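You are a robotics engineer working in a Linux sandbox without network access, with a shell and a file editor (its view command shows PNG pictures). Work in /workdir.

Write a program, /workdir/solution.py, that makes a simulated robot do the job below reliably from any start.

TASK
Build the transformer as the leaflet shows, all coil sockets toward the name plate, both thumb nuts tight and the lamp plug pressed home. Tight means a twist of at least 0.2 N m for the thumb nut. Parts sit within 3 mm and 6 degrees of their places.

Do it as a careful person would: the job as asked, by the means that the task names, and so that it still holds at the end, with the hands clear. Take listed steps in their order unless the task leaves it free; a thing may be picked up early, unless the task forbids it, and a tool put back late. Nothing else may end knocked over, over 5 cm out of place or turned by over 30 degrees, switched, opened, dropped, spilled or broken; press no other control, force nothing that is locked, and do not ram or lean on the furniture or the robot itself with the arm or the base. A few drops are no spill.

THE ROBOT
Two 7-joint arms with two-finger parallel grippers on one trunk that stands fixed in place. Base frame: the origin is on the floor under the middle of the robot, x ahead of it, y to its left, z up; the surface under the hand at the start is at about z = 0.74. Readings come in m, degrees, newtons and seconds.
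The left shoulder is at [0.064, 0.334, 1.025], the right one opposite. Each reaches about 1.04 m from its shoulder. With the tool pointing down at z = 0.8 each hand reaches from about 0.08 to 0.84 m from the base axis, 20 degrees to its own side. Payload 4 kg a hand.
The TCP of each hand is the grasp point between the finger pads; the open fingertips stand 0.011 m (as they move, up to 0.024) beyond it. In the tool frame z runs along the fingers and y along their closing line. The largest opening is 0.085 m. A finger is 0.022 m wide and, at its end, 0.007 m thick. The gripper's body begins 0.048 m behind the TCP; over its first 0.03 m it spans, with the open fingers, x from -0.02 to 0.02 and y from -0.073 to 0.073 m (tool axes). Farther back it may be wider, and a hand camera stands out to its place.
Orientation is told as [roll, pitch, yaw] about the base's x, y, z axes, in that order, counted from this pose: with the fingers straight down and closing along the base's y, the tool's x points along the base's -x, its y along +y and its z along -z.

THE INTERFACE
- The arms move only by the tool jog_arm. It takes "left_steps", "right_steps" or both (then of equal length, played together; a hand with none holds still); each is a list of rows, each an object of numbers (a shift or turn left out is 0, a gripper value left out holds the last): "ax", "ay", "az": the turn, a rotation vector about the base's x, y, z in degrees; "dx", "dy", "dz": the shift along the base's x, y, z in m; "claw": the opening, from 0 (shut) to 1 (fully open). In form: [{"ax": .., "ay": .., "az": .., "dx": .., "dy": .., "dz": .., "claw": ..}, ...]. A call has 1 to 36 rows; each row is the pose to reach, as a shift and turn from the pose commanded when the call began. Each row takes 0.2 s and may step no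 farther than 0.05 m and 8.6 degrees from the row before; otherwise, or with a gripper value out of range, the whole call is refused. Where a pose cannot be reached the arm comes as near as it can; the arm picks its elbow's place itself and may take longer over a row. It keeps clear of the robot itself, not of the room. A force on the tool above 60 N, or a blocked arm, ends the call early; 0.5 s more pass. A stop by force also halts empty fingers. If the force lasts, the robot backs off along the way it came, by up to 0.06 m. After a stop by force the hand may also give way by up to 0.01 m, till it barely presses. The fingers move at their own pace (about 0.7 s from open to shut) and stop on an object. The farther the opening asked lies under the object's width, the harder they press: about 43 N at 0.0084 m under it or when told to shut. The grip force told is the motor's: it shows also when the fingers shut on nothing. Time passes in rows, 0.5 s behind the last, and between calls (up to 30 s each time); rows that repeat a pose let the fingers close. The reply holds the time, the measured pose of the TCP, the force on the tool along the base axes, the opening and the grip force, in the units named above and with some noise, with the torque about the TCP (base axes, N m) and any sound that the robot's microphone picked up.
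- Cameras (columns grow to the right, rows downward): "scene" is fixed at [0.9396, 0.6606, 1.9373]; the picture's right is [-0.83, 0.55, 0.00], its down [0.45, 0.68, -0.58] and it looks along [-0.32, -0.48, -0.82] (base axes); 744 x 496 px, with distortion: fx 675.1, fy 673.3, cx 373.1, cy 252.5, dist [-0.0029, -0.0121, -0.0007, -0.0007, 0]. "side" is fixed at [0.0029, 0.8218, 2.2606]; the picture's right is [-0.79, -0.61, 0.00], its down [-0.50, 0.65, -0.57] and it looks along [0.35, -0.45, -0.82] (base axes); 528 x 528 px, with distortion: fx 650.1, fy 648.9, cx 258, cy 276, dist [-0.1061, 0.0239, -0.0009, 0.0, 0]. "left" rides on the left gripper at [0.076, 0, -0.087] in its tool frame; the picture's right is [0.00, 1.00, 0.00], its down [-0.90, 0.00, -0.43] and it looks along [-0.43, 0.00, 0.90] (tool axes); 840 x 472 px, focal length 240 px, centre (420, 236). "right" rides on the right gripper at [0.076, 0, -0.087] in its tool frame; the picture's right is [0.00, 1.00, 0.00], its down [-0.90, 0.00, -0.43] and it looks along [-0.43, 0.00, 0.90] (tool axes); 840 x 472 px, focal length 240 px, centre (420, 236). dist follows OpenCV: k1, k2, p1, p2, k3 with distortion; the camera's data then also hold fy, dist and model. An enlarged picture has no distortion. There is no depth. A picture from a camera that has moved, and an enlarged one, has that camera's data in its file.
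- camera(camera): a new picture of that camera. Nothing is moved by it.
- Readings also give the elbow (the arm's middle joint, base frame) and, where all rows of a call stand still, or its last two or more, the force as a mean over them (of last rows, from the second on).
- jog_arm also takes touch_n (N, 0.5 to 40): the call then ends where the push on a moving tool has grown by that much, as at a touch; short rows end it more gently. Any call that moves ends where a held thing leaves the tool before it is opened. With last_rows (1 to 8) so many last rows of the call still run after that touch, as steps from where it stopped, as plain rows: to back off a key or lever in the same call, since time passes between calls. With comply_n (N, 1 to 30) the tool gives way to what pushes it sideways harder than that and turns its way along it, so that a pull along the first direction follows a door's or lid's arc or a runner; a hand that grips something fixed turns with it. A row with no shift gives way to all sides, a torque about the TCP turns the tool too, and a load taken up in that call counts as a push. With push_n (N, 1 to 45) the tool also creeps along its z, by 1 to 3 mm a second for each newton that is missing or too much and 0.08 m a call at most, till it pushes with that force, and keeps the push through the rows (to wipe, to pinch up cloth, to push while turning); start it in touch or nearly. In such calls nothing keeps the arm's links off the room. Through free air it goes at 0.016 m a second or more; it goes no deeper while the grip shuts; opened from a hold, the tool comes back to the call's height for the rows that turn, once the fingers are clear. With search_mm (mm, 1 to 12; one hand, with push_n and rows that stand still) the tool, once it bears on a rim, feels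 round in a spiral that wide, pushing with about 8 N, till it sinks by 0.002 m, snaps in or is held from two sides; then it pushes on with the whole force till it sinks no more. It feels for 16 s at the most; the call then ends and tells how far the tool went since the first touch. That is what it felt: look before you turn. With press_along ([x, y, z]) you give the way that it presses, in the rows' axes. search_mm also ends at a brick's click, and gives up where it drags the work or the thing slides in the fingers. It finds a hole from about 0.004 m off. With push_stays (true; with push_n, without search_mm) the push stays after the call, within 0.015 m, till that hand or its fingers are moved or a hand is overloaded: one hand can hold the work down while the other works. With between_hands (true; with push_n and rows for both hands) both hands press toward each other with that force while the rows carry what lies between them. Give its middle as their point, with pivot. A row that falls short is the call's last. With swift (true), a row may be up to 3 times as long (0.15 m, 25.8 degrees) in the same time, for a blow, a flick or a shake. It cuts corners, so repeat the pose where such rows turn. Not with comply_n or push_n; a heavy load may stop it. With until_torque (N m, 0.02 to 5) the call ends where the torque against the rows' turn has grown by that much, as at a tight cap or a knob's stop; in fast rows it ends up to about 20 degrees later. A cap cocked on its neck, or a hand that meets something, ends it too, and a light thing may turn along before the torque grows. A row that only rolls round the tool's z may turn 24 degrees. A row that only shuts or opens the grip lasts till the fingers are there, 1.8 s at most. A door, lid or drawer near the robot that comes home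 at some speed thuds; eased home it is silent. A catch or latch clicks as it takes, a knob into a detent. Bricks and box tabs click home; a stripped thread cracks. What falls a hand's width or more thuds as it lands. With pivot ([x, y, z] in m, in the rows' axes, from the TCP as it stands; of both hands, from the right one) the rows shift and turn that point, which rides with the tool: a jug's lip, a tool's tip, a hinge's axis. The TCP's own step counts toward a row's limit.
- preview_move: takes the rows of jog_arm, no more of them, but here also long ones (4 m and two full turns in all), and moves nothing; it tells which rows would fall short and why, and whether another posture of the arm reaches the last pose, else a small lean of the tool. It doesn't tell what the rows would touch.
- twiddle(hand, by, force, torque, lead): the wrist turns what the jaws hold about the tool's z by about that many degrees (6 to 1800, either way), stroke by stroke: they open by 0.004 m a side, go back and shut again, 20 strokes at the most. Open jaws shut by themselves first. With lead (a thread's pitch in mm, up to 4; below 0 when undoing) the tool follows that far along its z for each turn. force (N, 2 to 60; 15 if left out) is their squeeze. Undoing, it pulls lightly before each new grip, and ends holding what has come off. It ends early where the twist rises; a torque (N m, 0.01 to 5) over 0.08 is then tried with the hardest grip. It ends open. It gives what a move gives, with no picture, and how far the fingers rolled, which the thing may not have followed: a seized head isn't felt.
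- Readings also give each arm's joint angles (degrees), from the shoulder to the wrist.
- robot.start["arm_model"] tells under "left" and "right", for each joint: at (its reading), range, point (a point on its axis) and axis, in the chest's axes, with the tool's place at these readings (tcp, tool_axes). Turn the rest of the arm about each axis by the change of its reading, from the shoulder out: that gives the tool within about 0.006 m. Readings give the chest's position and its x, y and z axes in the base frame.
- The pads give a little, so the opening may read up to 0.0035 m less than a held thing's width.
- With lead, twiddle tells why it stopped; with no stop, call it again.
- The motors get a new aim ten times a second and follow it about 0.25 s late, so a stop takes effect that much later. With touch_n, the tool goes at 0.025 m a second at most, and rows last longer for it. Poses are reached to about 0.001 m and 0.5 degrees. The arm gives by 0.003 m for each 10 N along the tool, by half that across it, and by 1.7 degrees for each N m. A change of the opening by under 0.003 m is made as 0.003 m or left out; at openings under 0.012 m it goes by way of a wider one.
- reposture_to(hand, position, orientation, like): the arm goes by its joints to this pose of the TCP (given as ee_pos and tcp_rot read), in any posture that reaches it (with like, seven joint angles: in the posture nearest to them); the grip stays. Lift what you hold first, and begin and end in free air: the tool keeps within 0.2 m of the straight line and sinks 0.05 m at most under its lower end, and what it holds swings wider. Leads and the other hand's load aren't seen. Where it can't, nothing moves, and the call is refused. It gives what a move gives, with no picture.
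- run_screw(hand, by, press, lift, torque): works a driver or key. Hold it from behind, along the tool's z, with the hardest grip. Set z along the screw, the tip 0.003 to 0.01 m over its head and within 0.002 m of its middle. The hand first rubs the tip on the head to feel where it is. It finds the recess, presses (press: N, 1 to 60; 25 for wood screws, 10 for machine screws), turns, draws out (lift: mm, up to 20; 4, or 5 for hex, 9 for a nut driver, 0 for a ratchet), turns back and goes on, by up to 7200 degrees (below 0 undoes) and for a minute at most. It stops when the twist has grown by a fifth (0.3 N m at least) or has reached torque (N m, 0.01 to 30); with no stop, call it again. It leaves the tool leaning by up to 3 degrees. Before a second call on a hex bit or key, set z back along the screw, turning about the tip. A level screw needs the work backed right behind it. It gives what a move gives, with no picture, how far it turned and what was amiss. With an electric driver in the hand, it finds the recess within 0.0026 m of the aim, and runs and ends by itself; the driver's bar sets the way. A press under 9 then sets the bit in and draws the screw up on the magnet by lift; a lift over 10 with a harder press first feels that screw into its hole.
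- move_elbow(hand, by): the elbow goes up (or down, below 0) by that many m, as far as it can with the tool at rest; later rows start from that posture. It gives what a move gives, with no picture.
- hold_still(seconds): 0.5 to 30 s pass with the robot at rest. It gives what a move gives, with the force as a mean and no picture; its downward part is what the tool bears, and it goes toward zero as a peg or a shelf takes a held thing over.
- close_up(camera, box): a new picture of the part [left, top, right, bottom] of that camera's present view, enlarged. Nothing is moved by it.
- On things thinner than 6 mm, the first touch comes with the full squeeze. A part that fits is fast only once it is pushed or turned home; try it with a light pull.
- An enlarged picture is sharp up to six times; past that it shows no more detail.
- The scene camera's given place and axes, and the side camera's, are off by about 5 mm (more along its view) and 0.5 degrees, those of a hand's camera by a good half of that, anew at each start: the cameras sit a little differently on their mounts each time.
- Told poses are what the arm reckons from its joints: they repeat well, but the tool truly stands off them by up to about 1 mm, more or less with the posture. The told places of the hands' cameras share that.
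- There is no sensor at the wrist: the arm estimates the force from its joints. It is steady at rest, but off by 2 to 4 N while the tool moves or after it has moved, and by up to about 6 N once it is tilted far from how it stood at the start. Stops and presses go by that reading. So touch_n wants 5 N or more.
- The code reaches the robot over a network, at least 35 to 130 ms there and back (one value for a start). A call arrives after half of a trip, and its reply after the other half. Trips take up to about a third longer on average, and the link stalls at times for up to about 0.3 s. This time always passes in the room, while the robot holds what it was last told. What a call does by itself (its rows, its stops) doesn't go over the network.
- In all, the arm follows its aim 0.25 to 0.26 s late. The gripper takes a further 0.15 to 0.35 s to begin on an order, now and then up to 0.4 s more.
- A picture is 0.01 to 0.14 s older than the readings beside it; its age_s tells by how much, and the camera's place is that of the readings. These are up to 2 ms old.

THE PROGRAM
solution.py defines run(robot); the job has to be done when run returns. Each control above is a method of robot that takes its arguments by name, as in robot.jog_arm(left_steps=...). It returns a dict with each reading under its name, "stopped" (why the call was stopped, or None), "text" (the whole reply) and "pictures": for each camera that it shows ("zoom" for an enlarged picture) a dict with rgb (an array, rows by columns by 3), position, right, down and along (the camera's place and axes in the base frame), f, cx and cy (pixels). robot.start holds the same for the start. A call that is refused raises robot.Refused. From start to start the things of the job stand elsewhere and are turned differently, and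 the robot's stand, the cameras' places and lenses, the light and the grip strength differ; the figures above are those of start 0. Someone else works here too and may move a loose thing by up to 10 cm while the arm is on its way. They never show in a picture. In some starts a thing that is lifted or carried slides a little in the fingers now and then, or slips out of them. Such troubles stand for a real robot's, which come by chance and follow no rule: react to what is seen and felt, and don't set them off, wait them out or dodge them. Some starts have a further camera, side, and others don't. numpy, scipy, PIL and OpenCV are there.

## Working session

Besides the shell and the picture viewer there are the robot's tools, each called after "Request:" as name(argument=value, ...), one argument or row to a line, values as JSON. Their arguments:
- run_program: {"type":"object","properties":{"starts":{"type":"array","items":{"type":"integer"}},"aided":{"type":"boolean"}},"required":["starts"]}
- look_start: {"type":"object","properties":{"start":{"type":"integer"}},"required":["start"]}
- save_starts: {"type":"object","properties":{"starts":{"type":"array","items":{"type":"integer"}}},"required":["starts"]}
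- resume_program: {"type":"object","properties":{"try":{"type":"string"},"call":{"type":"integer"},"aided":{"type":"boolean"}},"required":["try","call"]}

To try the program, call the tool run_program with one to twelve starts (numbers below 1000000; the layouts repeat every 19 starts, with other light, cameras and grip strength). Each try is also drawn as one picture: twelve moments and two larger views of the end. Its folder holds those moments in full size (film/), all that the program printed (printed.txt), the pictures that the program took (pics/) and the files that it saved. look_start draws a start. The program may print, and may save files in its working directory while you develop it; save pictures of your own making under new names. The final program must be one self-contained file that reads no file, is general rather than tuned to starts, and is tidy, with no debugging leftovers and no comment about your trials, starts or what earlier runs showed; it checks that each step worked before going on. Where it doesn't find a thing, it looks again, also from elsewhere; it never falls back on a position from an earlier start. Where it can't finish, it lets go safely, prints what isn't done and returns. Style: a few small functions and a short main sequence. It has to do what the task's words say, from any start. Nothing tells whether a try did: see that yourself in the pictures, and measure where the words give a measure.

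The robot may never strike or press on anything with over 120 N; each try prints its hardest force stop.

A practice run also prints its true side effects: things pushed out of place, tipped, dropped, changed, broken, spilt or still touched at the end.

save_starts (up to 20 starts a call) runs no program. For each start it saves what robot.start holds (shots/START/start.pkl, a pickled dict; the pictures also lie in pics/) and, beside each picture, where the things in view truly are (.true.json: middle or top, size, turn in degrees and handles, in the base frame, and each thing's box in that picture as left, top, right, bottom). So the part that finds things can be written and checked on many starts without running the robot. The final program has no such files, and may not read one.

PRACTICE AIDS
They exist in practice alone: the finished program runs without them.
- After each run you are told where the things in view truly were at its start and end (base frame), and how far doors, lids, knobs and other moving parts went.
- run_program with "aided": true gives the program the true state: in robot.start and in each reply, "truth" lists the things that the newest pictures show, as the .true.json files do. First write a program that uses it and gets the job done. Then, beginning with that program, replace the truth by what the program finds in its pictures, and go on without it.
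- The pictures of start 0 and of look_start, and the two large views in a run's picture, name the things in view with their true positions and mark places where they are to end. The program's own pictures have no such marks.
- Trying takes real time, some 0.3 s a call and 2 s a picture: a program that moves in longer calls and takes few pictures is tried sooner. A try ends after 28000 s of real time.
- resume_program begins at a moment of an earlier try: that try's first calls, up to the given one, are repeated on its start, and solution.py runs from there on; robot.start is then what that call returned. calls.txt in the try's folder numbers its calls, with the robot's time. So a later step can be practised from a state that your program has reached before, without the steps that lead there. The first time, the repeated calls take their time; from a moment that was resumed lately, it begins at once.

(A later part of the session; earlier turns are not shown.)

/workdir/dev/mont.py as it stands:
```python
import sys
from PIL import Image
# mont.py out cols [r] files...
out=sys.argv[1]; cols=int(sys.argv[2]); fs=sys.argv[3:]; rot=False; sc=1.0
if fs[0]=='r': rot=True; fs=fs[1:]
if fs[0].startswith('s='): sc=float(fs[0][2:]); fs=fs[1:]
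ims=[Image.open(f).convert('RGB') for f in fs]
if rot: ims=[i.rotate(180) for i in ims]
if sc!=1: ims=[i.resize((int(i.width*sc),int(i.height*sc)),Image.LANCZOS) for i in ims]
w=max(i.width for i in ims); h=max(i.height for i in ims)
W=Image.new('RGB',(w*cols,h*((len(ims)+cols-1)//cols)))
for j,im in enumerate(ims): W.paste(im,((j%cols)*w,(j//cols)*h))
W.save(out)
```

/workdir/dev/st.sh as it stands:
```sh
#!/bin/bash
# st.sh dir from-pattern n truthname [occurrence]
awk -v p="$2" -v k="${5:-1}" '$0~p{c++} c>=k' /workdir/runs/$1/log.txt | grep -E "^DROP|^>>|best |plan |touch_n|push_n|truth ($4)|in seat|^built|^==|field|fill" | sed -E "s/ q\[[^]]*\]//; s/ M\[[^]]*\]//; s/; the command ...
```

Request:
run_program(
  starts=[58,80,81,82,83,84,85,86,87,88,89,90],
  aided=true,
)

```text
start 58: the program ran to its end; ended at 2537 s after 888 calls; force stops 0; side effects: tf yellow was dropped, not set down; tf core was dropped, not set down; tf yoke was dropped, not set down; picture: runs/028_start58/film.png
truly, at the start (base frame, m): horseshoe core middle [0.771, 0.247, 0.776], turned -102.0 degrees; red coil middle [0.734, -0.102, 0.764], turned 105.0 degrees; green coil middle [0.666, -0.332, 0.752], turned -83.0 degrees; yellow coil middle [0.555, -0.223, 0.752], turned -178.0 degrees; iron yoke middle [0.57, 0.213, 0.75], turned -70.0 degrees; clamp bar middle [0.419, 0.047, 0.745], turned 42.0 degrees; thumb nut middle [0.73, 0.414, 0.747], turned -146.0 degrees; thumb nut middle [0.771, 0.071, 0.747], turned -164.0 degrees; lamp plug middle [0.66, -0.101, 0.749], turned 27.0 degrees; lamp holder middle [0.69, -0.24, 0.75], turned -90.0 degrees
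truly, at the end (base frame, m): horseshoe core middle [0.635, 0.04, 0.788], turned 90.0 degrees; red coil middle [0.631, 0.075, 0.796], turned -91.0 degrees; green coil middle [0.632, 0.004, 0.784], turned -90.0 degrees; yellow coil middle [0.621, 0.005, 0.808], turned -93.0 degrees; iron yoke middle [0.638, 0.04, 0.834], turned 90.0 degrees; clamp bar middle [0.636, 0.041, 0.849], turned -90.0 degrees; thumb nut middle [0.635, -0.042, 0.861], turned 118.0 degrees; thumb nut middle [0.635, 0.122, 0.861], turned 157.0 degrees; lamp plug middle [0.595, 0.007, 0.831], turned 87.0 degrees; blue resistor middle [0.537, 0.657, 0.765], turned -90.0 degrees
core: dev drop
red coil: dev drop
green coil: dev drop
yellow coil: dev drop
yoke: dev drop
yoke: the yoke doesn't sit right
lamp plug: dev drop

start 80: the program ran to its end; ended at 1560 s after 622 calls; force stops 0; side effects: none; picture: runs/028_start80/film.png
truly, at the start (base frame, m): horseshoe core middle [0.606, 0.326, 0.776], turned 36.0 degrees; red coil middle [0.631, 0.429, 0.764], turned 10.0 degrees; green coil middle [0.533, 0.215, 0.752], turned -1.0 degrees; yellow coil middle [0.487, -0.087, 0.752], turned -106.0 degrees; iron yoke middle [0.775, 0.228, 0.75], turned -9.0 degrees; clamp bar middle [0.761, -0.027, 0.745], turned 111.0 degrees; thumb nut middle [0.496, 0.312, 0.747], turned 50.0 degrees; thumb nut middle [0.468, -0.184, 0.747], turned -11.0 degrees; lamp plug middle [0.544, -0.307, 0.749], turned -110.0 degrees; lamp holder middle [0.69, -0.24, 0.75], turned -90.0 degrees
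truly, at the end (base frame, m): horseshoe core middle [0.635, 0.04, 0.788], turned 90.0 degrees; red coil middle [0.632, 0.075, 0.796], turned -90.0 degrees; green coil middle [0.556, 0.157, 0.759], turned -85.0 degrees; yellow coil middle [0.487, -0.087, 0.752], turned -106.0 degrees; iron yoke middle [0.775, 0.228, 0.75], turned -9.0 degrees; clamp bar middle [0.783, -0.032, 0.745], turned 93.0 degrees; thumb nut middle [0.496, 0.312, 0.747], turned 50.0 degrees; thumb nut middle [0.468, -0.184, 0.747], turned -11.0 degrees; lamp plug middle [0.544, -0.307, 0.749], turned -110.0 degrees; blue resistor middle [0.537, 0.657, 0.765], turned -90.0 degrees
core: dev drop
red coil: the red coil isn't where it was
green coil: dev drop
green coil: the green coil isn't in the fingers
green coil: the green coil isn't in the fingers
green coil: the green coil isn't in the fingers
green coil: the green coil isn't in the fingers
green coil: the green coil isn't in the fingers
green coil: the green coil isn't in the fingers
green coil: the green coil isn't in the fingers
green coil: the green coil isn't in the fingers
green coil: the green coil isn't in the fingers
the green coil can't be built in; not done: green coil, yellow coil, yoke, clamp bar, left nut, right nut, lamp plug

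start 81: the program ran to its end; ended at 2115 s after 757 calls; force stops 0; side effects: none; picture: runs/028_start81/film.png
truly, at the start (base frame, m): horseshoe core middle [0.428, 0.032, 0.776], turned 42.0 degrees; red coil middle [0.702, 0.049, 0.764], turned -72.0 degrees; green coil middle [0.593, -0.174, 0.752], turned -119.0 degrees; yellow coil middle [0.539, -0.289, 0.752], turned 132.0 degrees; iron yoke middle [0.389, 0.234, 0.75], turned 98.0 degrees; clamp bar middle [0.414, -0.164, 0.745], turned -3.0 degrees; thumb nut middle [0.604, 0.277, 0.747], turned -105.0 degrees; thumb nut middle [0.432, -0.102, 0.747], turned 30.0 degrees; lamp plug middle [0.728, -0.159, 0.749], turned -152.0 degrees; lamp holder middle [0.64, -0.29, 0.75], turned -90.0 degrees
truly, at the end (base frame, m): horseshoe core middle [0.585, -0.01, 0.788], turned 90.0 degrees; red coil middle [0.581, 0.025, 0.796], turned -90.0 degrees; green coil middle [0.582, -0.044, 0.784], turned -90.0 degrees; yellow coil middle [0.572, -0.045, 0.808], turned -88.0 degrees; iron yoke middle [0.586, -0.01, 0.834], turned 90.0 degrees; clamp bar middle [0.585, -0.01, 0.849], turned 90.0 degrees; thumb nut middle [0.585, -0.092, 0.861], turned 57.0 degrees; thumb nut middle [0.585, 0.072, 0.861], turned -107.0 degrees; lamp plug middle [0.546, -0.046, 0.831], turned 92.0 degrees; blue resistor middle [0.487, 0.607, 0.765], turned -90.0 degrees; white link plug middle [0.549, 0.607, 0.765], turned -90.0 degrees; black transistor middle [0.611, 0.609, 0.765], turned -90.0 degrees; parts holder middle [0.58, 0.64, 0.75], turned -90.0 degrees
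core: dev drop
red coil: dev drop
green coil: dev drop
yoke: the yoke isn't where it was
yoke: dev drop
clamp bar: dev drop
left nut: dev drop
right nut: dev drop
lamp plug: dev drop

start 82: the program ran to its end; ended at 1750 s after 647 calls; force stops 0; side effects: none; picture: runs/028_start82/film.png
truly, at the start (base frame, m): horseshoe core middle [0.671, 0.362, 0.776], turned -125.0 degrees; red coil middle [0.652, 0.184, 0.764], turned 30.0 degrees; green coil middle [0.728, -0.146, 0.752], turned -86.0 degrees; yellow coil middle [0.629, -0.447, 0.752], turned -63.0 degrees; iron yoke middle [0.463, 0.085, 0.75], turned -5.0 degrees; clamp bar middle [0.435, -0.009, 0.745], turned 21.0 degrees; thumb nut middle [0.503, 0.148, 0.747], turned 154.0 degrees; thumb nut middle [0.67, -0.251, 0.747], turned 106.0 degrees; lamp plug middle [0.508, -0.165, 0.749], turned -180.0 degrees; blue resistor middle [0.537, 0.557, 0.765], turned -90.0 degrees; white link plug middle [0.599, 0.557, 0.765], turned -90.0 degrees; black transistor middle [0.661, 0.559, 0.765], turned -90.0 degrees; parts holder middle [0.63, 0.59, 0.75], turned -90.0 degrees
truly, at the end (base frame, m): horseshoe core middle [0.635, -0.06, 0.788], turned 90.0 degrees; red coil middle [0.632, -0.06, 0.832], turned -90.0 degrees; green coil middle [0.728, -0.146, 0.752], turned -86.0 degrees; yellow coil middle [0.629, -0.447, 0.752], turned -63.0 degrees; iron yoke middle [0.463, 0.085, 0.75], turned -5.0 degrees; clamp bar middle [0.435, -0.009, 0.745], turned 21.0 degrees; thumb nut middle [0.503, 0.148, 0.747], turned 154.0 degrees; thumb nut middle [0.67, -0.251, 0.747], turned 106.0 degrees; lamp plug middle [0.508, -0.165, 0.749], turned -180.0 degrees; blue resistor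 middle [0.537, 0.557, 0.765], turned -90.0 degrees; white link plug middle [0.599, 0.557, 0.765], turned -90.0 degrees
red coil: dev drop
red coil: the red coil isn't seen
red coil: the red coil isn't seen
red coil: the red coil isn't seen
red coil: the red coil isn't seen
red coil: the red coil isn't seen
red coil: the red coil isn't seen
red coil: the red coil isn't seen
red coil: the red coil isn't seen
red coil: the red coil isn't seen
the red coil can't be built in; not done: red coil, green coil, yellow coil, yoke, clamp bar, left nut, right nut, lamp plug

start 83: the program ran to its end; ended at 1696 s after 579 calls; force stops 0; side effects: none; picture: runs/028_start83/film.png
truly, at the start (base frame, m): horseshoe core middle [0.661, 0.301, 0.776], turned -121.0 degrees; red coil middle [0.522, 0.236, 0.764], turned -96.0 degrees; green coil middle [0.701, 0.053, 0.752], turned 51.0 degrees; yellow coil middle [0.791, -0.3, 0.752], turned -170.0 degrees; iron yoke middle [0.743, 0.245, 0.75], turned 83.0 degrees; clamp bar middle [0.375, 0.007, 0.745], turned -175.0 degrees; thumb nut middle [0.54, 0.313, 0.747], turned 117.0 degrees; thumb nut middle [0.543, -0.137, 0.747], turned -29.0 degrees; lamp plug middle [0.552, -0.305, 0.749], turned 170.0 degrees; lamp holder middle [0.64, -0.24, 0.75], turned -90.0 degrees
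truly, at the end (base frame, m): horseshoe core middle [0.585, 0.04, 0.788], turned 90.0 degrees; red coil middle [0.582, 0.075, 0.796], turned -90.0 degrees; green coil middle [0.582, 0.004, 0.784], turned -90.0 degrees; yellow coil middle [0.571, 0.004, 0.808], turned -88.0 degrees; iron yoke middle [0.585, 0.04, 0.834], turned -90.0 degrees; clamp bar middle [0.585, 0.04, 0.849], turned 90.0 degrees; thumb nut middle [0.585, -0.042, 0.861], turned 121.0 degrees; thumb nut middle [0.585, 0.122, 0.861], turned -138.0 degrees; lamp plug middle [0.546, 0.004, 0.831], turned 92.0 degrees; blue resistor middle [0.487, 0.657, 0.765], turned -90.0 degrees; white link plug middle [0.549, 0.657, 0.765], turned -90.0 degrees
green coil: the left hand didn't get through: stopped in row 7 (left hand): the held thing left the tool; the commanded pose is now the measured one
clamp bar: dev drop
left nut: dev drop
left nut: the left nut isn't in the fingers

start 84: the program ran to its end; ended at 2320 s after 782 calls; force stops 0; side effects: none; picture: runs/028_start84/film.png
truly, at the start (base frame, m): horseshoe core middle [0.731, 0.135, 0.776], turned 96.0 degrees; red coil middle [0.614, 0.331, 0.764], turned 4.0 degrees; green coil middle [0.761, -0.242, 0.752], turned 61.0 degrees; yellow coil middle [0.643, -0.336, 0.752], turned -105.0 degrees; iron yoke middle [0.546, 0.23, 0.75], turned -52.0 degrees; clamp bar middle [0.445, 0.098, 0.745], turned -19.0 degrees; thumb nut middle [0.805, 0.117, 0.747], turned -115.0 degrees; thumb nut middle [0.756, -0.028, 0.747], turned 165.0 degrees; lamp plug middle [0.563, -0.125, 0.749], turned -35.0 degrees; lamp holder middle [0.69, -0.24, 0.75], turned -90.0 degrees
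truly, at the end (base frame, m): horseshoe core middle [0.635, 0.041, 0.788], turned -90.0 degrees; red coil middle [0.631, 0.075, 0.796], turned -90.0 degrees; green coil middle [0.632, 0.005, 0.784], turned 90.0 degrees; yellow coil middle [0.622, 0.006, 0.808], turned -90.0 degrees; iron yoke middle [0.636, 0.041, 0.834], turned 90.0 degrees; clamp bar middle [0.635, 0.041, 0.849], turned -90.0 degrees; thumb nut middle [0.635, -0.042, 0.861], turned 17.0 degrees; thumb nut middle [0.635, 0.122, 0.861], turned -105.0 degrees; lamp plug middle [0.596, 0.006, 0.831], turned 90.0 degrees; blue resistor middle [0.537, 0.657, 0.765], turned -90.0 degrees
core: dev drop
green coil: dev drop
yoke: the yoke isn't in the fingers
yoke: dev drop
left nut: dev drop
left nut: the left nut isn't seen
left nut: the left nut isn't seen
right nut: the fingers met something on the way to the right nut

start 85: the program ran to its end; ended at 2099 s after 769 calls; force stops 0; side effects: tf green was dropped, not set down; tf core was dropped, not set down; tf yellow was dropped, not set down; picture: runs/028_start85/film.png
truly, at the start (base frame, m): horseshoe core middle [0.665, 0.311, 0.776], turned -147.0 degrees; red coil middle [0.489, 0.075, 0.764], turned -103.0 degrees; green coil middle [0.569, -0.201, 0.752], turned -4.0 degrees; yellow coil middle [0.629, -0.409, 0.752], turned 38.0 degrees; iron yoke middle [0.57, 0.256, 0.75], turned -122.0 degrees; clamp bar middle [0.427, -0.136, 0.745], turned -179.0 degrees; thumb nut middle [0.367, 0.165, 0.747], turned -87.0 degrees; thumb nut middle [0.712, -0.401, 0.747], turned 40.0 degrees; lamp plug middle [0.446, -0.227, 0.749], turned -81.0 degrees; lamp holder middle [0.69, -0.29, 0.75], turned -90.0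 degrees
truly, at the end (base frame, m): horseshoe core middle [0.635, -0.01, 0.788], turned 90.0 degrees; red coil middle [0.632, 0.024, 0.796], turned -90.0 degrees; green coil middle [0.632, -0.045, 0.784], turned -90.0 degrees; yellow coil middle [0.621, -0.046, 0.808], turned -90.0 degrees; iron yoke middle [0.635, -0.011, 0.834], turned 90.0 degrees; clamp bar middle [0.635, -0.011, 0.849], turned 90.0 degrees; thumb nut middle [0.635, -0.092, 0.861], turned 58.0 degrees; thumb nut middle [0.635, 0.072, 0.861], turned 67.0 degrees; lamp plug middle [0.595, -0.046, 0.831], turned 90.0 degrees; blue resistor middle [0.537, 0.607, 0.765], turned -90.0 degrees; white link plug middle [0.599, 0.607, 0.765], turned -90.0 degrees
core: dev drop
core: the core isn't seen in the fingers
green coil: dev drop
green coil: the green coil isn't in the fingers
yellow coil: dev drop
right nut: dev drop
lamp plug: dev drop

start 86: the program ran to its end; ended at 1764 s after 593 calls; force stops 0; side effects: none; picture: runs/028_start86/film.png
truly, at the start (base frame, m): horseshoe core middle [0.73, 0.314, 0.776], turned -16.0 degrees; red coil middle [0.46, 0.319, 0.764], turned 30.0 degrees; green coil middle [0.44, -0.309, 0.752], turned 156.0 degrees; yellow coil middle [0.748, -0.095, 0.752], turned 161.0 degrees; iron yoke middle [0.65, 0.134, 0.75], turned 149.0 degrees; clamp bar middle [0.414, -0.092, 0.745], turned -32.0 degrees; thumb nut middle [0.447, 0.148, 0.747], turned -23.0 degrees; thumb nut middle [0.623, -0.137, 0.747], turned 129.0 degrees; lamp plug middle [0.689, -0.204, 0.749], turned 122.0 degrees; lamp holder middle [0.64, -0.29, 0.75], turned -90.0 degrees
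truly, at the end (base frame, m): horseshoe core middle [0.585, -0.009, 0.788], turned -90.0 degrees; red coil middle [0.582, 0.026, 0.796], turned -90.0 degrees; green coil middle [0.582, -0.044, 0.784], turned -90.0 degrees; yellow coil middle [0.572, -0.045, 0.808], turned -89.0 degrees; iron yoke middle [0.585, -0.009, 0.834], turned 90.0 degrees; clamp bar middle [0.585, -0.01, 0.849], turned -90.0 degrees; thumb nut middle [0.585, -0.092, 0.861], turned -78.0 degrees; thumb nut middle [0.585, 0.072, 0.861], turned 73.0 degrees; lamp plug middle [0.546, -0.046, 0.831], turned 91.0 degrees; blue resistor middle [0.487, 0.607, 0.765], turned -90.0 degrees; white link plug middle [0.549, 0.607, 0.765], turned -90.0 degrees; black transistor middle [0.611, 0.609, 0.765], turned -90.0 degrees; parts holder middle [0.58, 0.64, 0.75], turned -90.0 degrees
red coil: dev drop
yellow coil: dev drop
yoke: dev drop
yoke: the yoke isn't seen
yoke: the yoke isn't seen

start 87: the program ran to its end; ended at 1847 s after 656 calls; force stops 0; side effects: none; picture: runs/028_start87/film.png
truly, at the start (base frame, m): horseshoe core middle [0.722, 0.389, 0.776], turned -81.0 degrees; red coil middle [0.664, 0.124, 0.764], turned -164.0 degrees; green coil middle [0.418, -0.245, 0.752], turned 156.0 degrees; yellow coil middle [0.546, -0.166, 0.752], turned 151.0 degrees; iron yoke middle [0.542, 0.292, 0.75], turned -76.0 degrees; clamp bar middle [0.355, -0.025, 0.745], turned 169.0 degrees; thumb nut middle [0.508, 0.177, 0.747], turned -35.0 degrees; thumb nut middle [0.704, -0.247, 0.747], turned -162.0 degrees; lamp plug middle [0.695, -0.034, 0.749], turned 132.0 degrees; lamp holder middle [0.64, -0.24, 0.75], turned -90.0 degrees
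truly, at the end (base frame, m): horseshoe core middle [0.585, 0.041, 0.788], turned -90.0 degrees; red coil middle [0.581, 0.076, 0.796], turned 90.0 degrees; green coil middle [0.582, 0.006, 0.784], turned -90.0 degrees; yellow coil middle [0.571, 0.006, 0.808], turned -88.0 degrees; iron yoke middle [0.585, 0.041, 0.834], turned 90.0 degrees; clamp bar middle [0.586, 0.04, 0.849], turned 90.0 degrees; thumb nut middle [0.585, 0.122, 0.861], turned -137.0 degrees; thumb nut middle [0.585, -0.042, 0.861], turned -149.0 degrees; lamp plug middle [0.545, 0.005, 0.831], turned 92.0 degrees; blue resistor middle [0.487, 0.657, 0.765], turned -90.0 degrees; white link plug middle [0.549, 0.657, 0.765], turned -90.0 degrees
core: dev drop
red coil: dev drop
green coil: dev drop
yoke: dev drop
right nut: dev drop

start 88: the program ran to its end; ended at 2953 s after 1177 calls; force stops 0; side effects: none; picture: runs/028_start88/film.png
truly, at the start (base frame, m): horseshoe core middle [0.707, 0.256, 0.776], turned -76.0 degrees; red coil middle [0.754, 0.109, 0.764], turned 175.0 degrees; green coil middle [0.775, -0.086, 0.752], turned 141.0 degrees; yellow coil middle [0.871, -0.236, 0.752], turned 175.0 degrees; iron yoke middle [0.707, 0.432, 0.75], turned 167.0 degrees; clamp bar middle [0.436, 0.062, 0.745], turned -127.0 degrees; thumb nut middle [0.76, 0.177, 0.747], turned 10.0 degrees; thumb nut middle [0.595, -0.159, 0.747], turned -96.0 degrees; lamp plug middle [0.551, 0.018, 0.749], turned -154.0 degrees
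truly, at the end (base frame, m): horseshoe core middle [0.635, 0.04, 0.788], turned -90.0 degrees; red coil middle [0.631, 0.075, 0.796], turned -90.0 degrees; green coil middle [0.632, 0.005, 0.784], turned -91.0 degrees; yellow coil middle [0.622, 0.005, 0.808], turned -88.0 degrees; iron yoke middle [0.635, 0.04, 0.834], turned 91.0 degrees; clamp bar middle [0.635, 0.04, 0.849], turned -90.0 degrees; thumb nut middle [0.635, -0.042, 0.861], turned 22.0 degrees; thumb nut middle [0.635, 0.122, 0.861], turned 49.0 degrees; lamp plug middle [0.596, 0.004, 0.831], turned 92.0 degrees
red coil: dev drop
green coil: dev drop
green coil: the green coil isn't in the fingers
yellow coil: dev drop
clamp bar: dev drop
clamp bar: the clamp bar isn't seen in the fingers
clamp bar: the left hand didn't get through: stopped in row 8 (left hand): the held thing left the tool; the commanded pose is now the measured one
left nut: dev drop
left nut: the left nut isn't in the fingers
left nut: the left nut isn't where it was
right nut: dev drop
lamp plug: dev drop

start 89: the program ran to its end; ended at 4186 s after 1570 calls; force stops 0; side effects: tf lamp is still touched; picture: runs/028_start89/film.png
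truly, at the start (base frame, m): horseshoe core middle [0.468, 0.226, 0.776], turned -73.0 degrees; red coil middle [0.703, 0.385, 0.764], turned 29.0 degrees; green coil middle [0.594, -0.18, 0.752], turned 59.0 degrees; yellow coil middle [0.692, -0.168, 0.752], turned -10.0 degrees; iron yoke middle [0.773, 0.23, 0.75], turned -43.0 degrees; clamp bar middle [0.409, -0.124, 0.745], turned 50.0 degrees; thumb nut middle [0.627, 0.23, 0.747], turned -105.0 degrees; thumb nut middle [0.703, -0.292, 0.747], turned -9.0 degrees; lamp plug middle [0.507, -0.296, 0.749], turned 178.0 degrees; lamp holder middle [0.64, -0.29, 0.75], turned -90.0 degrees
truly, at the end (base frame, m): horseshoe core middle [0.586, -0.01, 0.788], turned -90.0 degrees; red coil middle [0.582, 0.026, 0.796], turned -90.0 degrees; green coil middle [0.583, -0.044, 0.784], turned -91.0 degrees; yellow coil middle [0.572, -0.045, 0.808], turned -90.0 degrees; iron yoke middle [0.586, -0.01, 0.834], turned -90.0 degrees; clamp bar middle [0.585, -0.01, 0.849], turned 90.0 degrees; thumb nut middle [0.585, 0.072, 0.861], turned -136.0 degrees; thumb nut middle [0.585, -0.092, 0.861], turned -129.0 degrees; lamp plug middle [0.515, -0.044, 0.875], turned -90.0 degrees; lamp holder middle [0.64, -0.29, 0.75], turned -90.0 degrees; blue resistor middle [0.487, 0.607, 0.765], turned -90.0 degrees; transformer leaflet middle [0.88, -0.115, 0.873], turned -94.0 degrees; white link plug middle [0.549, 0.607, 0.765], turned -90.0 degrees; black transistor middle [0.611, 0.609, 0.765], turned -90.0 degrees; parts holder middle [0.58, 0.64, 0.75], turned -90.0 degrees
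red coil: dev drop
yellow coil: dev drop
clamp bar: the fingers met something on the way to the clamp bar
right nut: dev drop
lamp plug: dev drop
lamp plug: the lamp plug doesn't sit right
lamp plug: the lamp plug doesn't sit right
lamp plug: the lamp plug doesn't sit right
lamp plug: the lamp plug doesn't sit right
lamp plug: the lamp plug doesn't sit right
lamp plug: the lamp plug doesn't sit right
lamp plug: the lamp plug doesn't sit right
lamp plug: the lamp plug isn't seen in the fingers
lamp plug: there is no free spot for the lamp plug
the lamp plug can't be built in; not done: lamp plug
there is no free spot for the lamp plug
there is no free spot for the lamp plug
there is no free spot for the lamp plug

start 90: the program ran to its end; ended at 2011 s after 700 calls; force stops 0; side effects: none; picture: runs/028_start90/film.png
truly, at the start (base frame, m): horseshoe core middle [0.752, 0.191, 0.776], turned 116.0 degrees; red coil middle [0.546, 0.374, 0.764], turned 42.0 degrees; green coil middle [0.461, -0.22, 0.752], turned -1.0 degrees; yellow coil middle [0.748, -0.054, 0.752], turned -7.0 degrees; iron yoke middle [0.425, 0.129, 0.75], turned -175.0 degrees; clamp bar middle [0.512, 0.073, 0.745], turned -89.0 degrees; thumb nut middle [0.553, 0.258, 0.747], turned 62.0 degrees; thumb nut middle [0.85, -0.228, 0.747], turned -74.0 degrees; lamp plug middle [0.402, -0.001, 0.749], turned -113.0 degrees; lamp holder middle [0.69, -0.24, 0.75], turned -90.0 degrees
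truly, at the end (base frame, m): horseshoe core middle [0.635, 0.04, 0.788], turned -90.0 degrees; red coil middle [0.631, 0.075, 0.796], turned -90.0 degrees; green coil middle [0.632, 0.005, 0.784], turned -90.0 degrees; yellow coil middle [0.621, 0.005, 0.808], turned -89.0 degrees; iron yoke middle [0.635, 0.041, 0.834], turned -90.0 degrees; clamp bar middle [0.635, 0.041, 0.849], turned 90.0 degrees; thumb nut middle [0.635, 0.122, 0.861], turned 17.0 degrees; thumb nut middle [0.635, -0.042, 0.861], turned 147.0 degrees; lamp plug middle [0.595, 0.005, 0.831], turned 91.0 degrees; blue resistor middle [0.537, 0.657, 0.765], turned -90.0 degrees
core: dev drop
core: the core isn't in the fingers
core: the core isn't where it was
red coil: dev drop
right nut: dev drop
```

```bash
cd /workdir && dev/st.sh 028_start84 "^DROP green" 40 "green coil"; echo; dev/st.sh 028_start87 "^DROP red" 30 "red coil"
```

```text
DROP green coil at [8. -59. 182.]
 truth green coil (730, -4, 752) 103.0 (48, 55, 24) {'tilt': 0, [0.74, 0.764]}
>> green coil: dev drop
 field167 green views 4 max 1.00 11.8s
 fill GREEN n=4 [727.5 -4.5 752.2] [-179.52 0.38 -168.31] 2.0s
 best GREEN of 4 #0 q=0.76 e=524/523 [726.2 -5.6 763.6] [-179.81 -0.1 -167.18]
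== green coil
 plan green coil at [726.2 -5.6 763.6] [-179.81 -0.1 -167.18]: left w55 [728.2 1. 762.6] [0. -30. -77.18] -> [503.2 -28.4 769.7] [-0. 60.19 89.9 ] 1.7
 best GREEN of 4 #0 q=0.84 e=111/69 [725.2 -5.2 763.1] [-179.8 -0.1 -167.22]
 plan green coil at [725.2 -5.2 763.1] [-179.8 -0.1 -167.22]: left w55 [728.9 1.7 766.6] [-8. -30. -77.22] -> [503.2 -23.7 769.6] [-0. 60.2 89.9] 0.8s
 #189 t471.1 l jog_14 {'touch_n': 10} -> [729.1 1.5 766.7] [-8.1 -29.9 -77.3] F[2. 0.7 0.4] g73.2/0.1 
 best GREEN of 1 #0 q=0.31 e=40/-999 [114.6 717. 763.3] [-179.53 -7.11 -89.94]
 best GREEN of 7 #5 q=0.41 e=23/11 [114.6 717.2 744.1] [-179.6 -7.17 -90.04]
 best GREEN of 7 #1 q=0.41 e=48/31 [120.1 717.5 761.3] [176.71 -7.07 -89.66]
 truth green coil (730, -5, 787) 103.0 (48, 55, 24) {'tilt': 0, [0.775, 0.799]}
 truth green coil (668, 7, 877) 75.0 (48, 55, 24) {'tilt': 13, [0.859, 0.895]}
 truth green coil (639, -8, 933) 21.0 (48, 55, 24) {'tilt': 39, [0.907, 0.959]}
 truth green coil (586, -21, 884) -24.0 (48, 55, 24) {'tilt': 61, [0.855, 0.913]}
 truth green coil (547, -31, 827) -48.0 (48, 55, 24) {'tilt': 76, [0.798, 0.855]}
 truth green coil (514, -38, 811) -37.0 (48, 55, 24) {'tilt': 87, [0.785, 0.838]}
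 truth green coil (504, -39, 797) -2.0 (48, 55, 24) {'tilt': 90, [0.771, 0.823]}
 truth green coil (504, -40, 766) 0.0 (48, 55, 24) {'tilt': 90, [0.74, 0.791]}
 #200 t494.4 l jog_14 {'touch_n': 10} -> [503.3 -23.7 770.6] [-0.6 60.4 89.1] F[2.8 1.1 2.6] g57.6/44.0 
 truth green coil (506, -40, 764) -7.0 (48, 55, 24) {'tilt': 90, [0.74, 0.788]}
 plan green coil at [506.7 -27.3 763.6] [90. 0. 0.]: left w55 [503.2 -47.4 777.6] [0. -30. 90.] -> [503.2 -25.4 759.7] [0. 60. 90.] 0.3s
 best GREEN of 4 #0 q=0.73 e=104/59 [509.2 -27.2 763.2] [89.98 0.01 -6.5 ]
 plan green coil at [509.2 -27.2 763.2] [89.98 0.01 -6.5 ]: left w55 [503.5 -46.8 777.2] [-0. -30. 83.5] -> [503.2 -25.4 759.7] [-0. 59.98 90.01] 0.7s
 #212 t529.0 l jog_14 {'touch_n': 10} -> [503.8 -47. 777.5] [0. -30. 83.3] F[-1.3 -1.1 -0.4] g73.2/0.2 
 truth green coil (506, -40, 764) 117.0 (48, 55, 24) {'tilt': 90, [0.74, 0.788]}
 truth green coil (506, -40, 764) 145.0 (48, 55, 24) {'tilt': 90, [0.74, 0.788]}
 best GREEN of 1 #0 q=0.89 e=88/-999 [30.9 -509.2 763.6] [89.79 0.11 -89.95]
 best GREEN of 7 #1 q=0.89 e=94/15 [30.9 -509.1 763.7] [89.9 0.03 -89.96]
 best GREEN of 7 #0 q=0.90 e=88/-0 [31.4 -509.2 763.4] [89.71 0.06 -90. ]
 truth green coil (506, -40, 799) 99.0 (48, 55, 24) {'tilt': 90, [0.775, 0.823]}
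 truth green coil (504, -40, 793) 90.0 (48, 55, 24) {'tilt': 173, [0.778, 0.808]}
 truth green coil (504, -40, 786) 90.0 (48, 55, 24) {'tilt': 180, [0.774, 0.798]}
 truth green coil (504, -40, 752) 90.0 (48, 55, 24) {'tilt': 180, [0.74, 0.764]}
 #220 t543.9 l jog_14 {'touch_n': 10} -> [502.6 -25.4 759.8] [-0. 59.9 90. ] F[4.3 1.6 0.3] g54.8/43.0 
 plan green coil at [506.7 -39.3 739.6] [0. 0. 0.]: left w55 [503.2 -39.3 763.8] [0. -0. 90.] -> [629.9 5.6 795.7] [0.13 -0.05 90.13] 0.1s
 best GREEN of 4 #0 q=0.81 e=109/75 [506.5 -39.4 739.4] [0.01 -0. 0.2 ]

DROP red coil at [5. 40. 194.]
 truth red coil (735, 182, 767) 32.0 (48, 55, 48) {'tilt': 90, [0.74, 0.795]}
>> red coil: dev drop
 field147 red views 4 max 1.00 10.1s
 fill RED n=22 [736.2 188.8 764.4] [-89.9 1.82 24.23] 0.7s
 best RED of 22 #1 q=0.54 e=302/301 [722.9 203.4 770.8] [-109.26 -89.51 -129.03]
== red coil
 plan red coil at [722.9 203.4 770.8] [-109.26 -89.51 -129.03]: left w48 [735.6 183. 784.2] [0. -0. -58.29] -> [455.4 81.4 783.9] [-0.46 -0.16 -180. ]
 best RED of 4 #2 q=0.71 e=95/94 [748.1 162. 770.5] [-107.43 -89.54 48.95]
 plan red coil at [748.1 162. 770.5] [-107.43 -89.54 48.95]: left w48 [732. 188.2 782.1] [0. -30. -58.48] -> [466.1 92.2 770.2] [-0. 60.14 44.56] 0.3s
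 best RED of 4 #0 q=0.81 e=100/100 [748.2 161.6 770.2] [-108.91 -89.57 50.39]
 plan red coil at [748.2 161.6 770.2] [-108.91 -89.57 50.39]: left w48 [732.2 187.8 781.8] [0. -30. -58.52] -> [466.1 92.2 770.2] [-0. 60.14 44.59] 0.
 #164 t391.3 l jog_14 {'touch_n': 10} -> [732.1 188.3 781.6] [0.1 -29.8 -58.5] F[2.4 -0.8 1.4] g66.4/0.1 
 truth red coil (735, 182, 768) 32.0 (48, 55, 48) {'tilt': 90, [0.74, 0.795]}
 best RED of 1 #0 q=0.80 e=87/-999 [253.3 722.5 770. ] [-16.72 -89.65 16.69]
 best RED of 7 #0 q=0.78 e=87/30 [253.1 722.5 770.3] [-92.28 -89.88 92.25]
 best RED of 7 #1 q=0.81 e=87/29 [253.2 722.5 770.3] [-76.78 -89.9 76.76]
 truth red coil (735, 181, 802) 32.0 (48, 55, 48) {'tilt': 90, [0.774, 0.829]}
 truth red coil (703, 174, 805) 4.0 (48, 55, 48) {'tilt': 99, [0.774, 0.836]}
 truth red coil (660, 162, 821) -38.0 (48, 55, 48) {'tilt': 114, [0.786, 0.856]}
 truth red coil (626, 149, 913) -73.0 (48, 55, 48) {'tilt': 126, [0.876, 0.949]}
 truth red coil (580, 126, 941) -121.0 (48, 55, 48) {'tilt': 144, [0.905, 0.976]}
 truth red coil (541, 107, 933) -156.0 (48, 55, 48) {'tilt': 156, [0.899, 0.966]}
 truth red coil (529, 102, 913) -166.0 (48, 55, 48) {'tilt': 159, [0.881, 0.945]}
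 truth red coil (499, 91, 887) 170.0 (48, 55, 48) {'tilt': 167, [0.858, 0.917]}
 truth red coil (472, 85, 867) 149.0 (48, 55, 48) {'tilt': 175, [0.841, 0.894]}
 truth red coil (455, 82, 846) 135.0 (48, 55, 48) {'tilt': 179, [0.822, 0.871]}
 truth red coil (455, 81, 798) 135.0 (48, 55, 48) {'tilt': 179, [0.773, 0.822]}
 truth red coil (456, 81, 764) 135.0 (48, 55, 48) {'tilt': 180, [0.74, 0.788]}
 #180 t418.9 l jog_14 {'touch_n': 10} -> [466.4 91.8 770.4] [-0.2 60.1 44.6] F[1.9 -1.8 0. ] g48.0/48.5 
```

```bash
cd /workdir && dev/st.sh 028_start89 "^DROP lamp" 90 "lamp plug"
```

```text
DROP lamp plug at [-82. -148. 73.]
 truth lamp plug (512, -181, 749) 116.0 (38, 18, 51) {'tilt': 90, [0.74, 0.758]}
>> lamp plug: dev drop
 field477 light views 4 max 1.00 11.7s
 fill PLUG n=10 [511.1 -180.2 764.1] [-0.23 -0.26 26.87] 1.0s
 best PLUG of 10 #5 q=0.64 e=410/409 [502.2 -185.5 748.7] [-159.14 89.11 -132.7 ]
== lamp plug
 plan lamp plug at [502.2 -185.5 748.7] [-159.14 89.11 -132.7 ]: None 0.6s
 best PLUG of 4 #0 q=0.66 e=113/26 [502. -185.3 748.4] [-159.53 89.12 -133.41]
 plan lamp plug at [502. -185.3 748.4] [-159.53 89.12 -133.41]: None 0.5s
 #494 t1491.2 r jog_14 {'touch_n': 5} -> [513.8 -178.7 781.8] [-0.1 -0.1 0.1] F[2.3 -0.7 1.7] g12.0/0.0 STOP
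 truth lamp plug (511, -224, 749) 116.0 (38, 18, 51) {'tilt': 90, [0.74, 0.758]}
 #495 t1494.9 r jog_16 {'push_n': 6, 'press_along': [0, 0, -1]} -> [512.4 -222.3 781.9] [0.1 -0.3 0.1] F[1.1 4.2 6.1] g12.0/0.3 
 truth lamp plug (510, -226, 749) 116.0 (38, 18, 51) {'tilt': 90, [0.74, 0.758]}
 field512 light views 4 max 1.00 7.0s
 fill PLUG n=11 [508.6 -226.2 764.1] [-0.17 0.4 26.99] 1.1s
 best PLUG of 11 #4 q=0.65 e=403/402 [500. -230.6 748.3] [-159.83 89.16 -133.38]
 best PLUG of 4 #0 q=0.67 e=112/26 [500. -230.5 748.4] [-160.15 89.17 -133.9 ]
 plan lamp plug at [500. -230.5 748.4] [-160.15 89.17 -133.9 ]: right w38 [522. -219.6 763.1] [0. -45. -153.75] -> [529.1 -44.6 843.6] [-0.02 45.72 -1
 best PLUG of 4 #0 q=0.67 e=87/4 [500. -230.8 748.6] [-160.52 89.17 -134.17]
 plan lamp plug at [500. -230.8 748.6] [-160.52 89.17 -134.17]: right w38 [522. -219.9 763.1] [0. -45. -153.65] -> [529.4 -44.6 843.7] [-0.02 45.72 -1
 #538 t1589.5 r jog_14 {'touch_n': 10} -> [522.5 -220. 763.1] [0.3 -45.1 -153.6] F[1.5 -0.3 1.9] g56.0/0.2 
 truth lamp plug (510, -227, 749) 116.0 (38, 18, 51) {'tilt': 90, [0.74, 0.758]}
 best PLUG of 1 #0 q=0.73 e=91/-999 [-347.4 428. 749.1] [-157.3 89.12 22.68]
 best PLUG of 7 #1 q=0.69 e=92/19 [-347.4 428. 749.2] [-157.19 89.12 22.8 ]
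 best PLUG of 7 #1 q=0.87 e=93/28 [-344.9 428. 748.9] [-171.83 88.64 8.13]
 truth lamp plug (510, -227, 783) 116.0 (38, 18, 51) {'tilt': 90, [0.774, 0.792]}
 truth lamp plug (511, -140, 809) 104.0 (38, 18, 51) {'tilt': 48, [0.785, 0.832]}
 truth lamp plug (515, -57, 878) 93.0 (38, 18, 51) {'tilt': 6, [0.851, 0.904]}
 truth lamp plug (515, -45, 875) 90.0 (38, 18, 51) {'tilt': 1, [0.85, 0.901]}
 best PLUG of 1 #0 q=0.62 e=68/-999 [-514.7 46. 865. ] [-0.31 -0.05 179.99]
 best PLUG of 7 #1 q=0.69 e=74/50 [-514.9 46. 863.4] [-0.24 0.11 179.94]
 best PLUG of 7 #1 q=0.60 e=73/67 [-515.1 46.2 861.5] [-0.23 0.02 179.98]
 truth lamp plug (545, -46, 851) 90.0 (38, 18, 51) {'tilt': 1, [0.825, 0.877]}
 truth lamp plug (544, -45, 840) 90.0 (38, 18, 51) {'tilt': 1, [0.814, 0.865]}
 #547 t1606.3 r jog_10 {'touch_n': 18} -> [528.5 -45.4 854. ] [-1.1 45.5 178.7] F[-3.4 -0.6 12.5] g38.1/41.7 
 truth lamp plug (542, -45, 843) 90.0 (38, 18, 51) {'tilt': 7, [0.816, 0.869]}
 best PLUG of 4 #3 q=0.69 e=150/-39 [542. -44.3 831.6] [-0.97 -5.91 0.11]
 best PLUG of 4 #3 q=0.67 e=155/-11 [542. -44.2 831.6] [0.01 -6.35 -0.13]
 in seat [-2.2 0.2 12.3] [-0.99 -5.97 0.12]
 field568 light views 4 max 1.00 6.0s
 fill PLUG n=4 [530.5 19.2 764.1] [0.21 0.12 -179.28] 0.6s
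 best PLUG of 4 #1 q=0.32 e=-9/-13 [529.7 19.3 756.6] [0.02 1.49 0.08]
 fill PLUG n=5 [540.1 -44.3 843.4] [106.35 -89.52 -107.82] 1.1s
 best PLUG of 5 #3 q=0.58 e=319/319 [543.1 -44.9 831.8] [0.09 -6.96 -0.61]
 plan lamp plug at [543.1 -44.9 831.8] [0.09 -6.96 -0.61]: right w38 [541.4 -45. 860.6] [0. -0. -0.6] -> [542.4 -44.6 848.1] [-0.1 6.9 179.99] 0.0s
 best PLUG of 4 #0 q=0.84 e=87/34 [542.8 -45. 831.9] [0.09 -6.99 -0.42]
 plan lamp plug at [542.8 -45. 831.9] [0.09 -6.99 -0.42]: right w38 [541.1 -45. 860.7] [-0. -0. -0.41] -> [542.4 -44.6 848.1] [-0.11 6.93 179.99] 0.0s
 #591 t1717.4 r jog_14 {'touch_n': 10} -> [541.2 -44.8 860.5] [-0.1 -0. -0.8] F[1.1 -0.6 0.1] g56.3/0.0 
 best PLUG of 1 #0 q=0.65 e=83/-999 [543.4 -38.5 831.7] [-0.05 -7.2 -0. ]
 best PLUG of 7 #1 q=0.62 e=84/8 [543.4 -38.5 832.1] [-0.04 -6.97 0.05]
 best PLUG of 7 #2 q=0.69 e=87/79 [546.4 -38.3 826.7] [-0.07 -4.57 0. ]
 truth lamp plug (542, -45, 892) 90.0 (38, 18, 51) {'tilt': 7, [0.866, 0.919]}
 truth lamp plug (523, -45, 880) -30.0 (38, 18, 51) {'tilt': 2, [0.854, 0.906]}
 truth lamp plug (515, -45, 875) -90.0 (38, 18, 51) {'tilt': 0, [0.85, 0.901]}
 best PLUG of 1 #0 q=0.59 e=63/-999 [-514.3 46.8 864.2] [0.13 -0.62 0.02]
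 best PLUG of 7 #1 q=0.61 e=62/-12 [-514.2 46.8 863.7] [0.13 -0.55 0.02]
 best PLUG of 7 #1 q=0.61 e=63/22 [-513.3 46.9 862.3] [0.18 -0.8 0.08]
 truth lamp plug (546, -46, 852) -90.0 (38, 18, 51) {'tilt': 1, [0.826, 0.878]}
 truth lamp plug (545, -45, 840) -90.0 (38, 18, 51) {'tilt': 0, [0.814, 0.866]}
 #599 t1735.5 r jog_10 {'touch_n': 18} -> [542.8 -45. 857.5] [-0.5 7.2 179.5] F[-2.2 -1.5 9.7] g38.1/41.8 
 truth lamp plug (545, -45, 843) -90.0 (38, 18, 51) {'tilt': 1, [0.817, 0.869]}
 best PLUG of 4 #3 q=0.68 e=160/15 [543.9 -44.3 831.8] [-1.25 -0.68 0.09]
 best PLUG of 4 #0 q=0.68 e=162/-999 [543.9 -44.3 831.6] [-0.74 -0.59 0.01]
 in seat [-0.3 0.2 12.5] [-1.26 -0.74 0.1 ]
 field616 light views 4 max 1.00 5.2s
 fill PLUG n=7 [529.8 16.2 764.1] [-0.21 0.54 2.65] 0.5s
 best PLUG of 7 #0 q=0.33 e=-11/-18 [530. 18.7 756. ] [0. 1.46 0.04]
 fill PLUG n=5 [543.8 -44.3 844.1] [12.05 -89.02 -12.46] 0.6s
 best PLUG of 5 #1 q=0.54 e=322/321 [545.2 -44.9 831.9] [-0. 1.74 179.83]
 plan lamp plug at [545.2 -44.9 831.9] [-0. 1.74 179.83]: right w38 [544.7 -44.9 860.8] [-0. -0. -0.17] -> [543.7 -44.6 848.2] [-0.02 1.68 179.99] 0.0
 best PLUG of 4 #0 q=0.83 e=85/71 [544.7 -44.6 832.1] [-0. 1.74 179.75]
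 plan lamp plug at [544.7 -44.6 832.1] [-0. 1.74 179.75]: right w38 [544.3 -44.6 861. ] [-0. 0. -0.25] -> [543.7 -44.6 848.2] [-0.02 1.68 179.99] 0.0s
 #639 t1835.5 r jog_14 {'touch_n': 10} -> [543.6 -44.5 860.9] [-0.1 0.1 0. ] F[1.3 -1. -0.2] g56.3/0.1 
 best PLUG of 1 #0 q=0.65 e=79/-999 [544.9 -44.7 832. ] [0.13 1.81 179.97]
 best PLUG of 7 #1 q=0.63 e=79/9 [544.9 -44.6 831.8] [0.1 1.78 179.94]
 best PLUG of 7 #0 q=0.70 e=90/-4 [545.8 -44.6 830.5] [0.12 0.67 179.95]
 truth lamp plug (546, -45, 893) -90.0 (38, 18, 51) {'tilt': 1, [0.867, 0.918]}
 truth lamp plug (524, -45, 880) 142.0 (38, 18, 51) {'tilt': 1, [0.854, 0.906]}
 best PLUG of 1 #0 q=0.47 e=49/-999 [-514.7 45.7 863.7] [-0.17 0.32 179.93]
 best PLUG of 7 #1 q=0.50 e=49/-19 [-514.5 45.7 863.3] [-0.14 0.29 179.95]
 best PLUG of 7 #2 q=0.55 e=54/44 [-513.2 45.7 860.6] [-0.25 -3.29 179.94]
 truth lamp plug (545, -45, 852) 89.0 (38, 18, 51) {'tilt': 1, [0.826, 0.878]}
 truth lamp plug (545, -45, 840) 90.0 (38, 18, 51) {'tilt': 1, [0.814, 0.866]}
 #647 t1853.8 r jog_10 {'touch_n': 18} -> [544.6 -44.8 858.1] [-0.4 1.5 -179.9] F[-1.9 -0.5 10.6] g38.1/41.0 
 truth lamp plug (545, -45, 843) 90.0 (38, 18, 51) {'tilt': 2, [0.817, 0.869]}
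 best PLUG of 4 #3 q=0.68 e=159/23 [543.5 -44.3 831.7] [-0.42 -1.36 0.03]
 best PLUG of 4 #2 q=0.70 e=157/-999 [543.6 -44.4 831.9] [-1.21 -1.57 0.18]
 in seat [-0.6 0.3 12.4] [-0.44 -1.42 0.04]
 field662 light views 4 max 1.00 6.1s
```

```bash
cd /workdir && grep -n -A14 "field167" runs/028_start84/log.txt | grep look; grep -n -A14 "field147" runs/028_start87/log.txt | grep look; cd runs; python3 ../dev/mont.py /tmp/m1.png 4 s=0.5 $(for n in $(grep -A22 "field167" 028_start84/log.txt | grep look | head -4 | sed -E 's/ *#([0-9]+).*/\1/'); do echo 028_start84/v$n.png; done) $(for n in $(grep -A22 "field147" 028_start87/log.txt | grep look | head -4 | sed -E 's/ *#([0-9]+).*/\1/'); do echo 028_start87/v$n.png; done); for d in 02[2-8]_*; do grep -A40 "== lamp" $d/log.txt >/dev/null 2>&1 && awk '/^== lamp/{c=1} c&&/in seat/{print; exit}' $d/log.txt; done | sed -E 's/.*in seat \[//; s/\].*//' | awk '{print $3}' | sort -n | tr '\n' ' '
```

```text
279-  #170 look right f=1181
281-  #172 look right f=880
283-  #174 look right f=976
285-  #176 look right f=1146
235-  #150 look left f=922
237-  #152 look left f=944
239-  #154 look left f=918
241-  #156 look left f=962
None 5. 5.3 5.4 5.6 5.7 5.7 6.3 6.4 6.4 6.5 6.7 6.9 7. 7.1 7.2 7.2 7.3 7.3 7.3 7.5 7.5 7.6 7.7 7.7 7.7 7.9 9.6 9.6 9.8 9.9 10.1 10.7 12.3 
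```

View /tmp/m1.png

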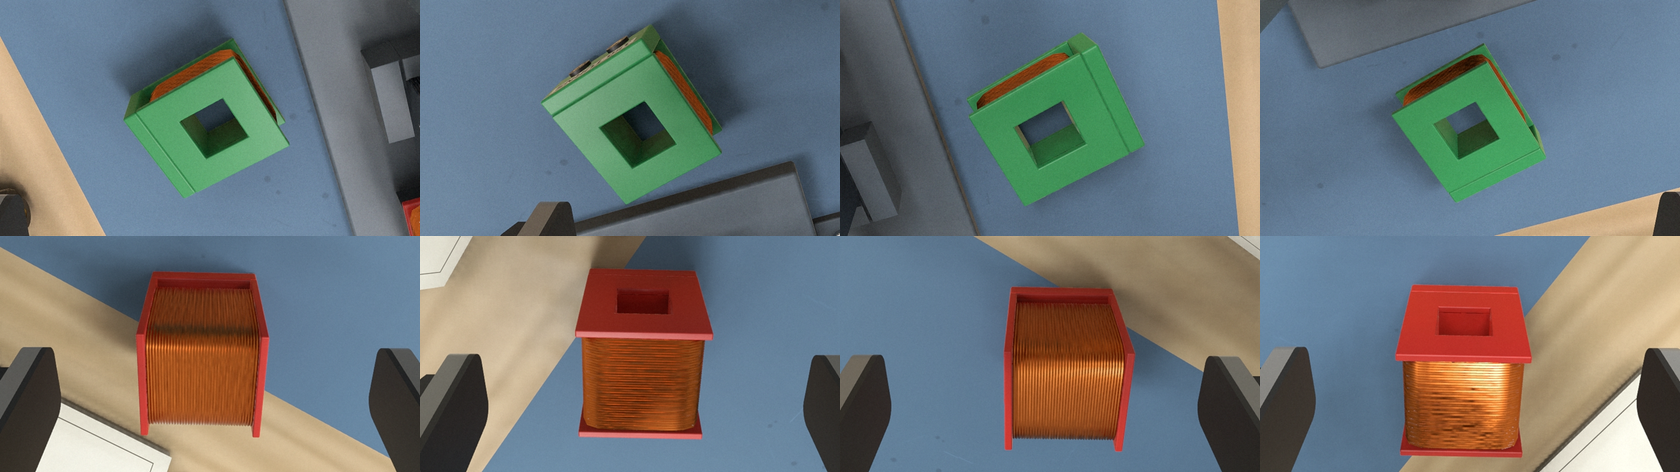

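```bash
cd /workdir/runs && for d in 02[2-8]_*; do [ -f $d/log.txt ] || continue; for p in "horseshoe core" "red coil" "green coil" "yellow coil" "iron yoke" "clamp bar"; do k=$(echo $p | sed 's/horseshoe //; s/iron //'); grep -q "^built $k" $d/log.txt || continue; t=$(grep "truth $p" $d/log.txt | tail -1 | sed -E "s/.*'tilt': ([0-9]+).*/\1/"); [ -n "$t" ] && [ "$t" -gt 3 ] && echo "$d $p $t"; done; done 2>/dev/null; grep -c "DROP yoke" 02[3578]_*/log.txt | grep -v ":0" | wc -l
```

```text
025_start63 iron yoke 90
027_start50 iron yoke 90
027_start55 clamp bar 180
027_start64 iron yoke 180
028_start81 iron yoke 179
028_start81 clamp bar 179
028_start84 green coil 180
028_start86 iron yoke 90
028_start87 red coil 180
028_start88 clamp bar 180
15
```

```bash
cd /workdir/runs && f(){ awk -v p="^built $2" '$0~p{print last} / look /{last=$1}' $1/log.txt | tail -1 | tr -d '#'; }; L=""; for d in 028_start90 028_start81 028_start86; do L="$L $d/v$(f $d yoke).png"; done; for d in 028_start90 028_start81 028_start88; do L="$L $d/v$(f $d clamp).png"; done; echo $L; python3 ../dev/mont.py /tmp/m1.png 3 s=0.75 $L
```

```text
028_start90/v409.png 028_start81/v429.png 028_start86/v457.png 028_start90/v429.png 028_start81/v449.png 028_start88/v575.png
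```

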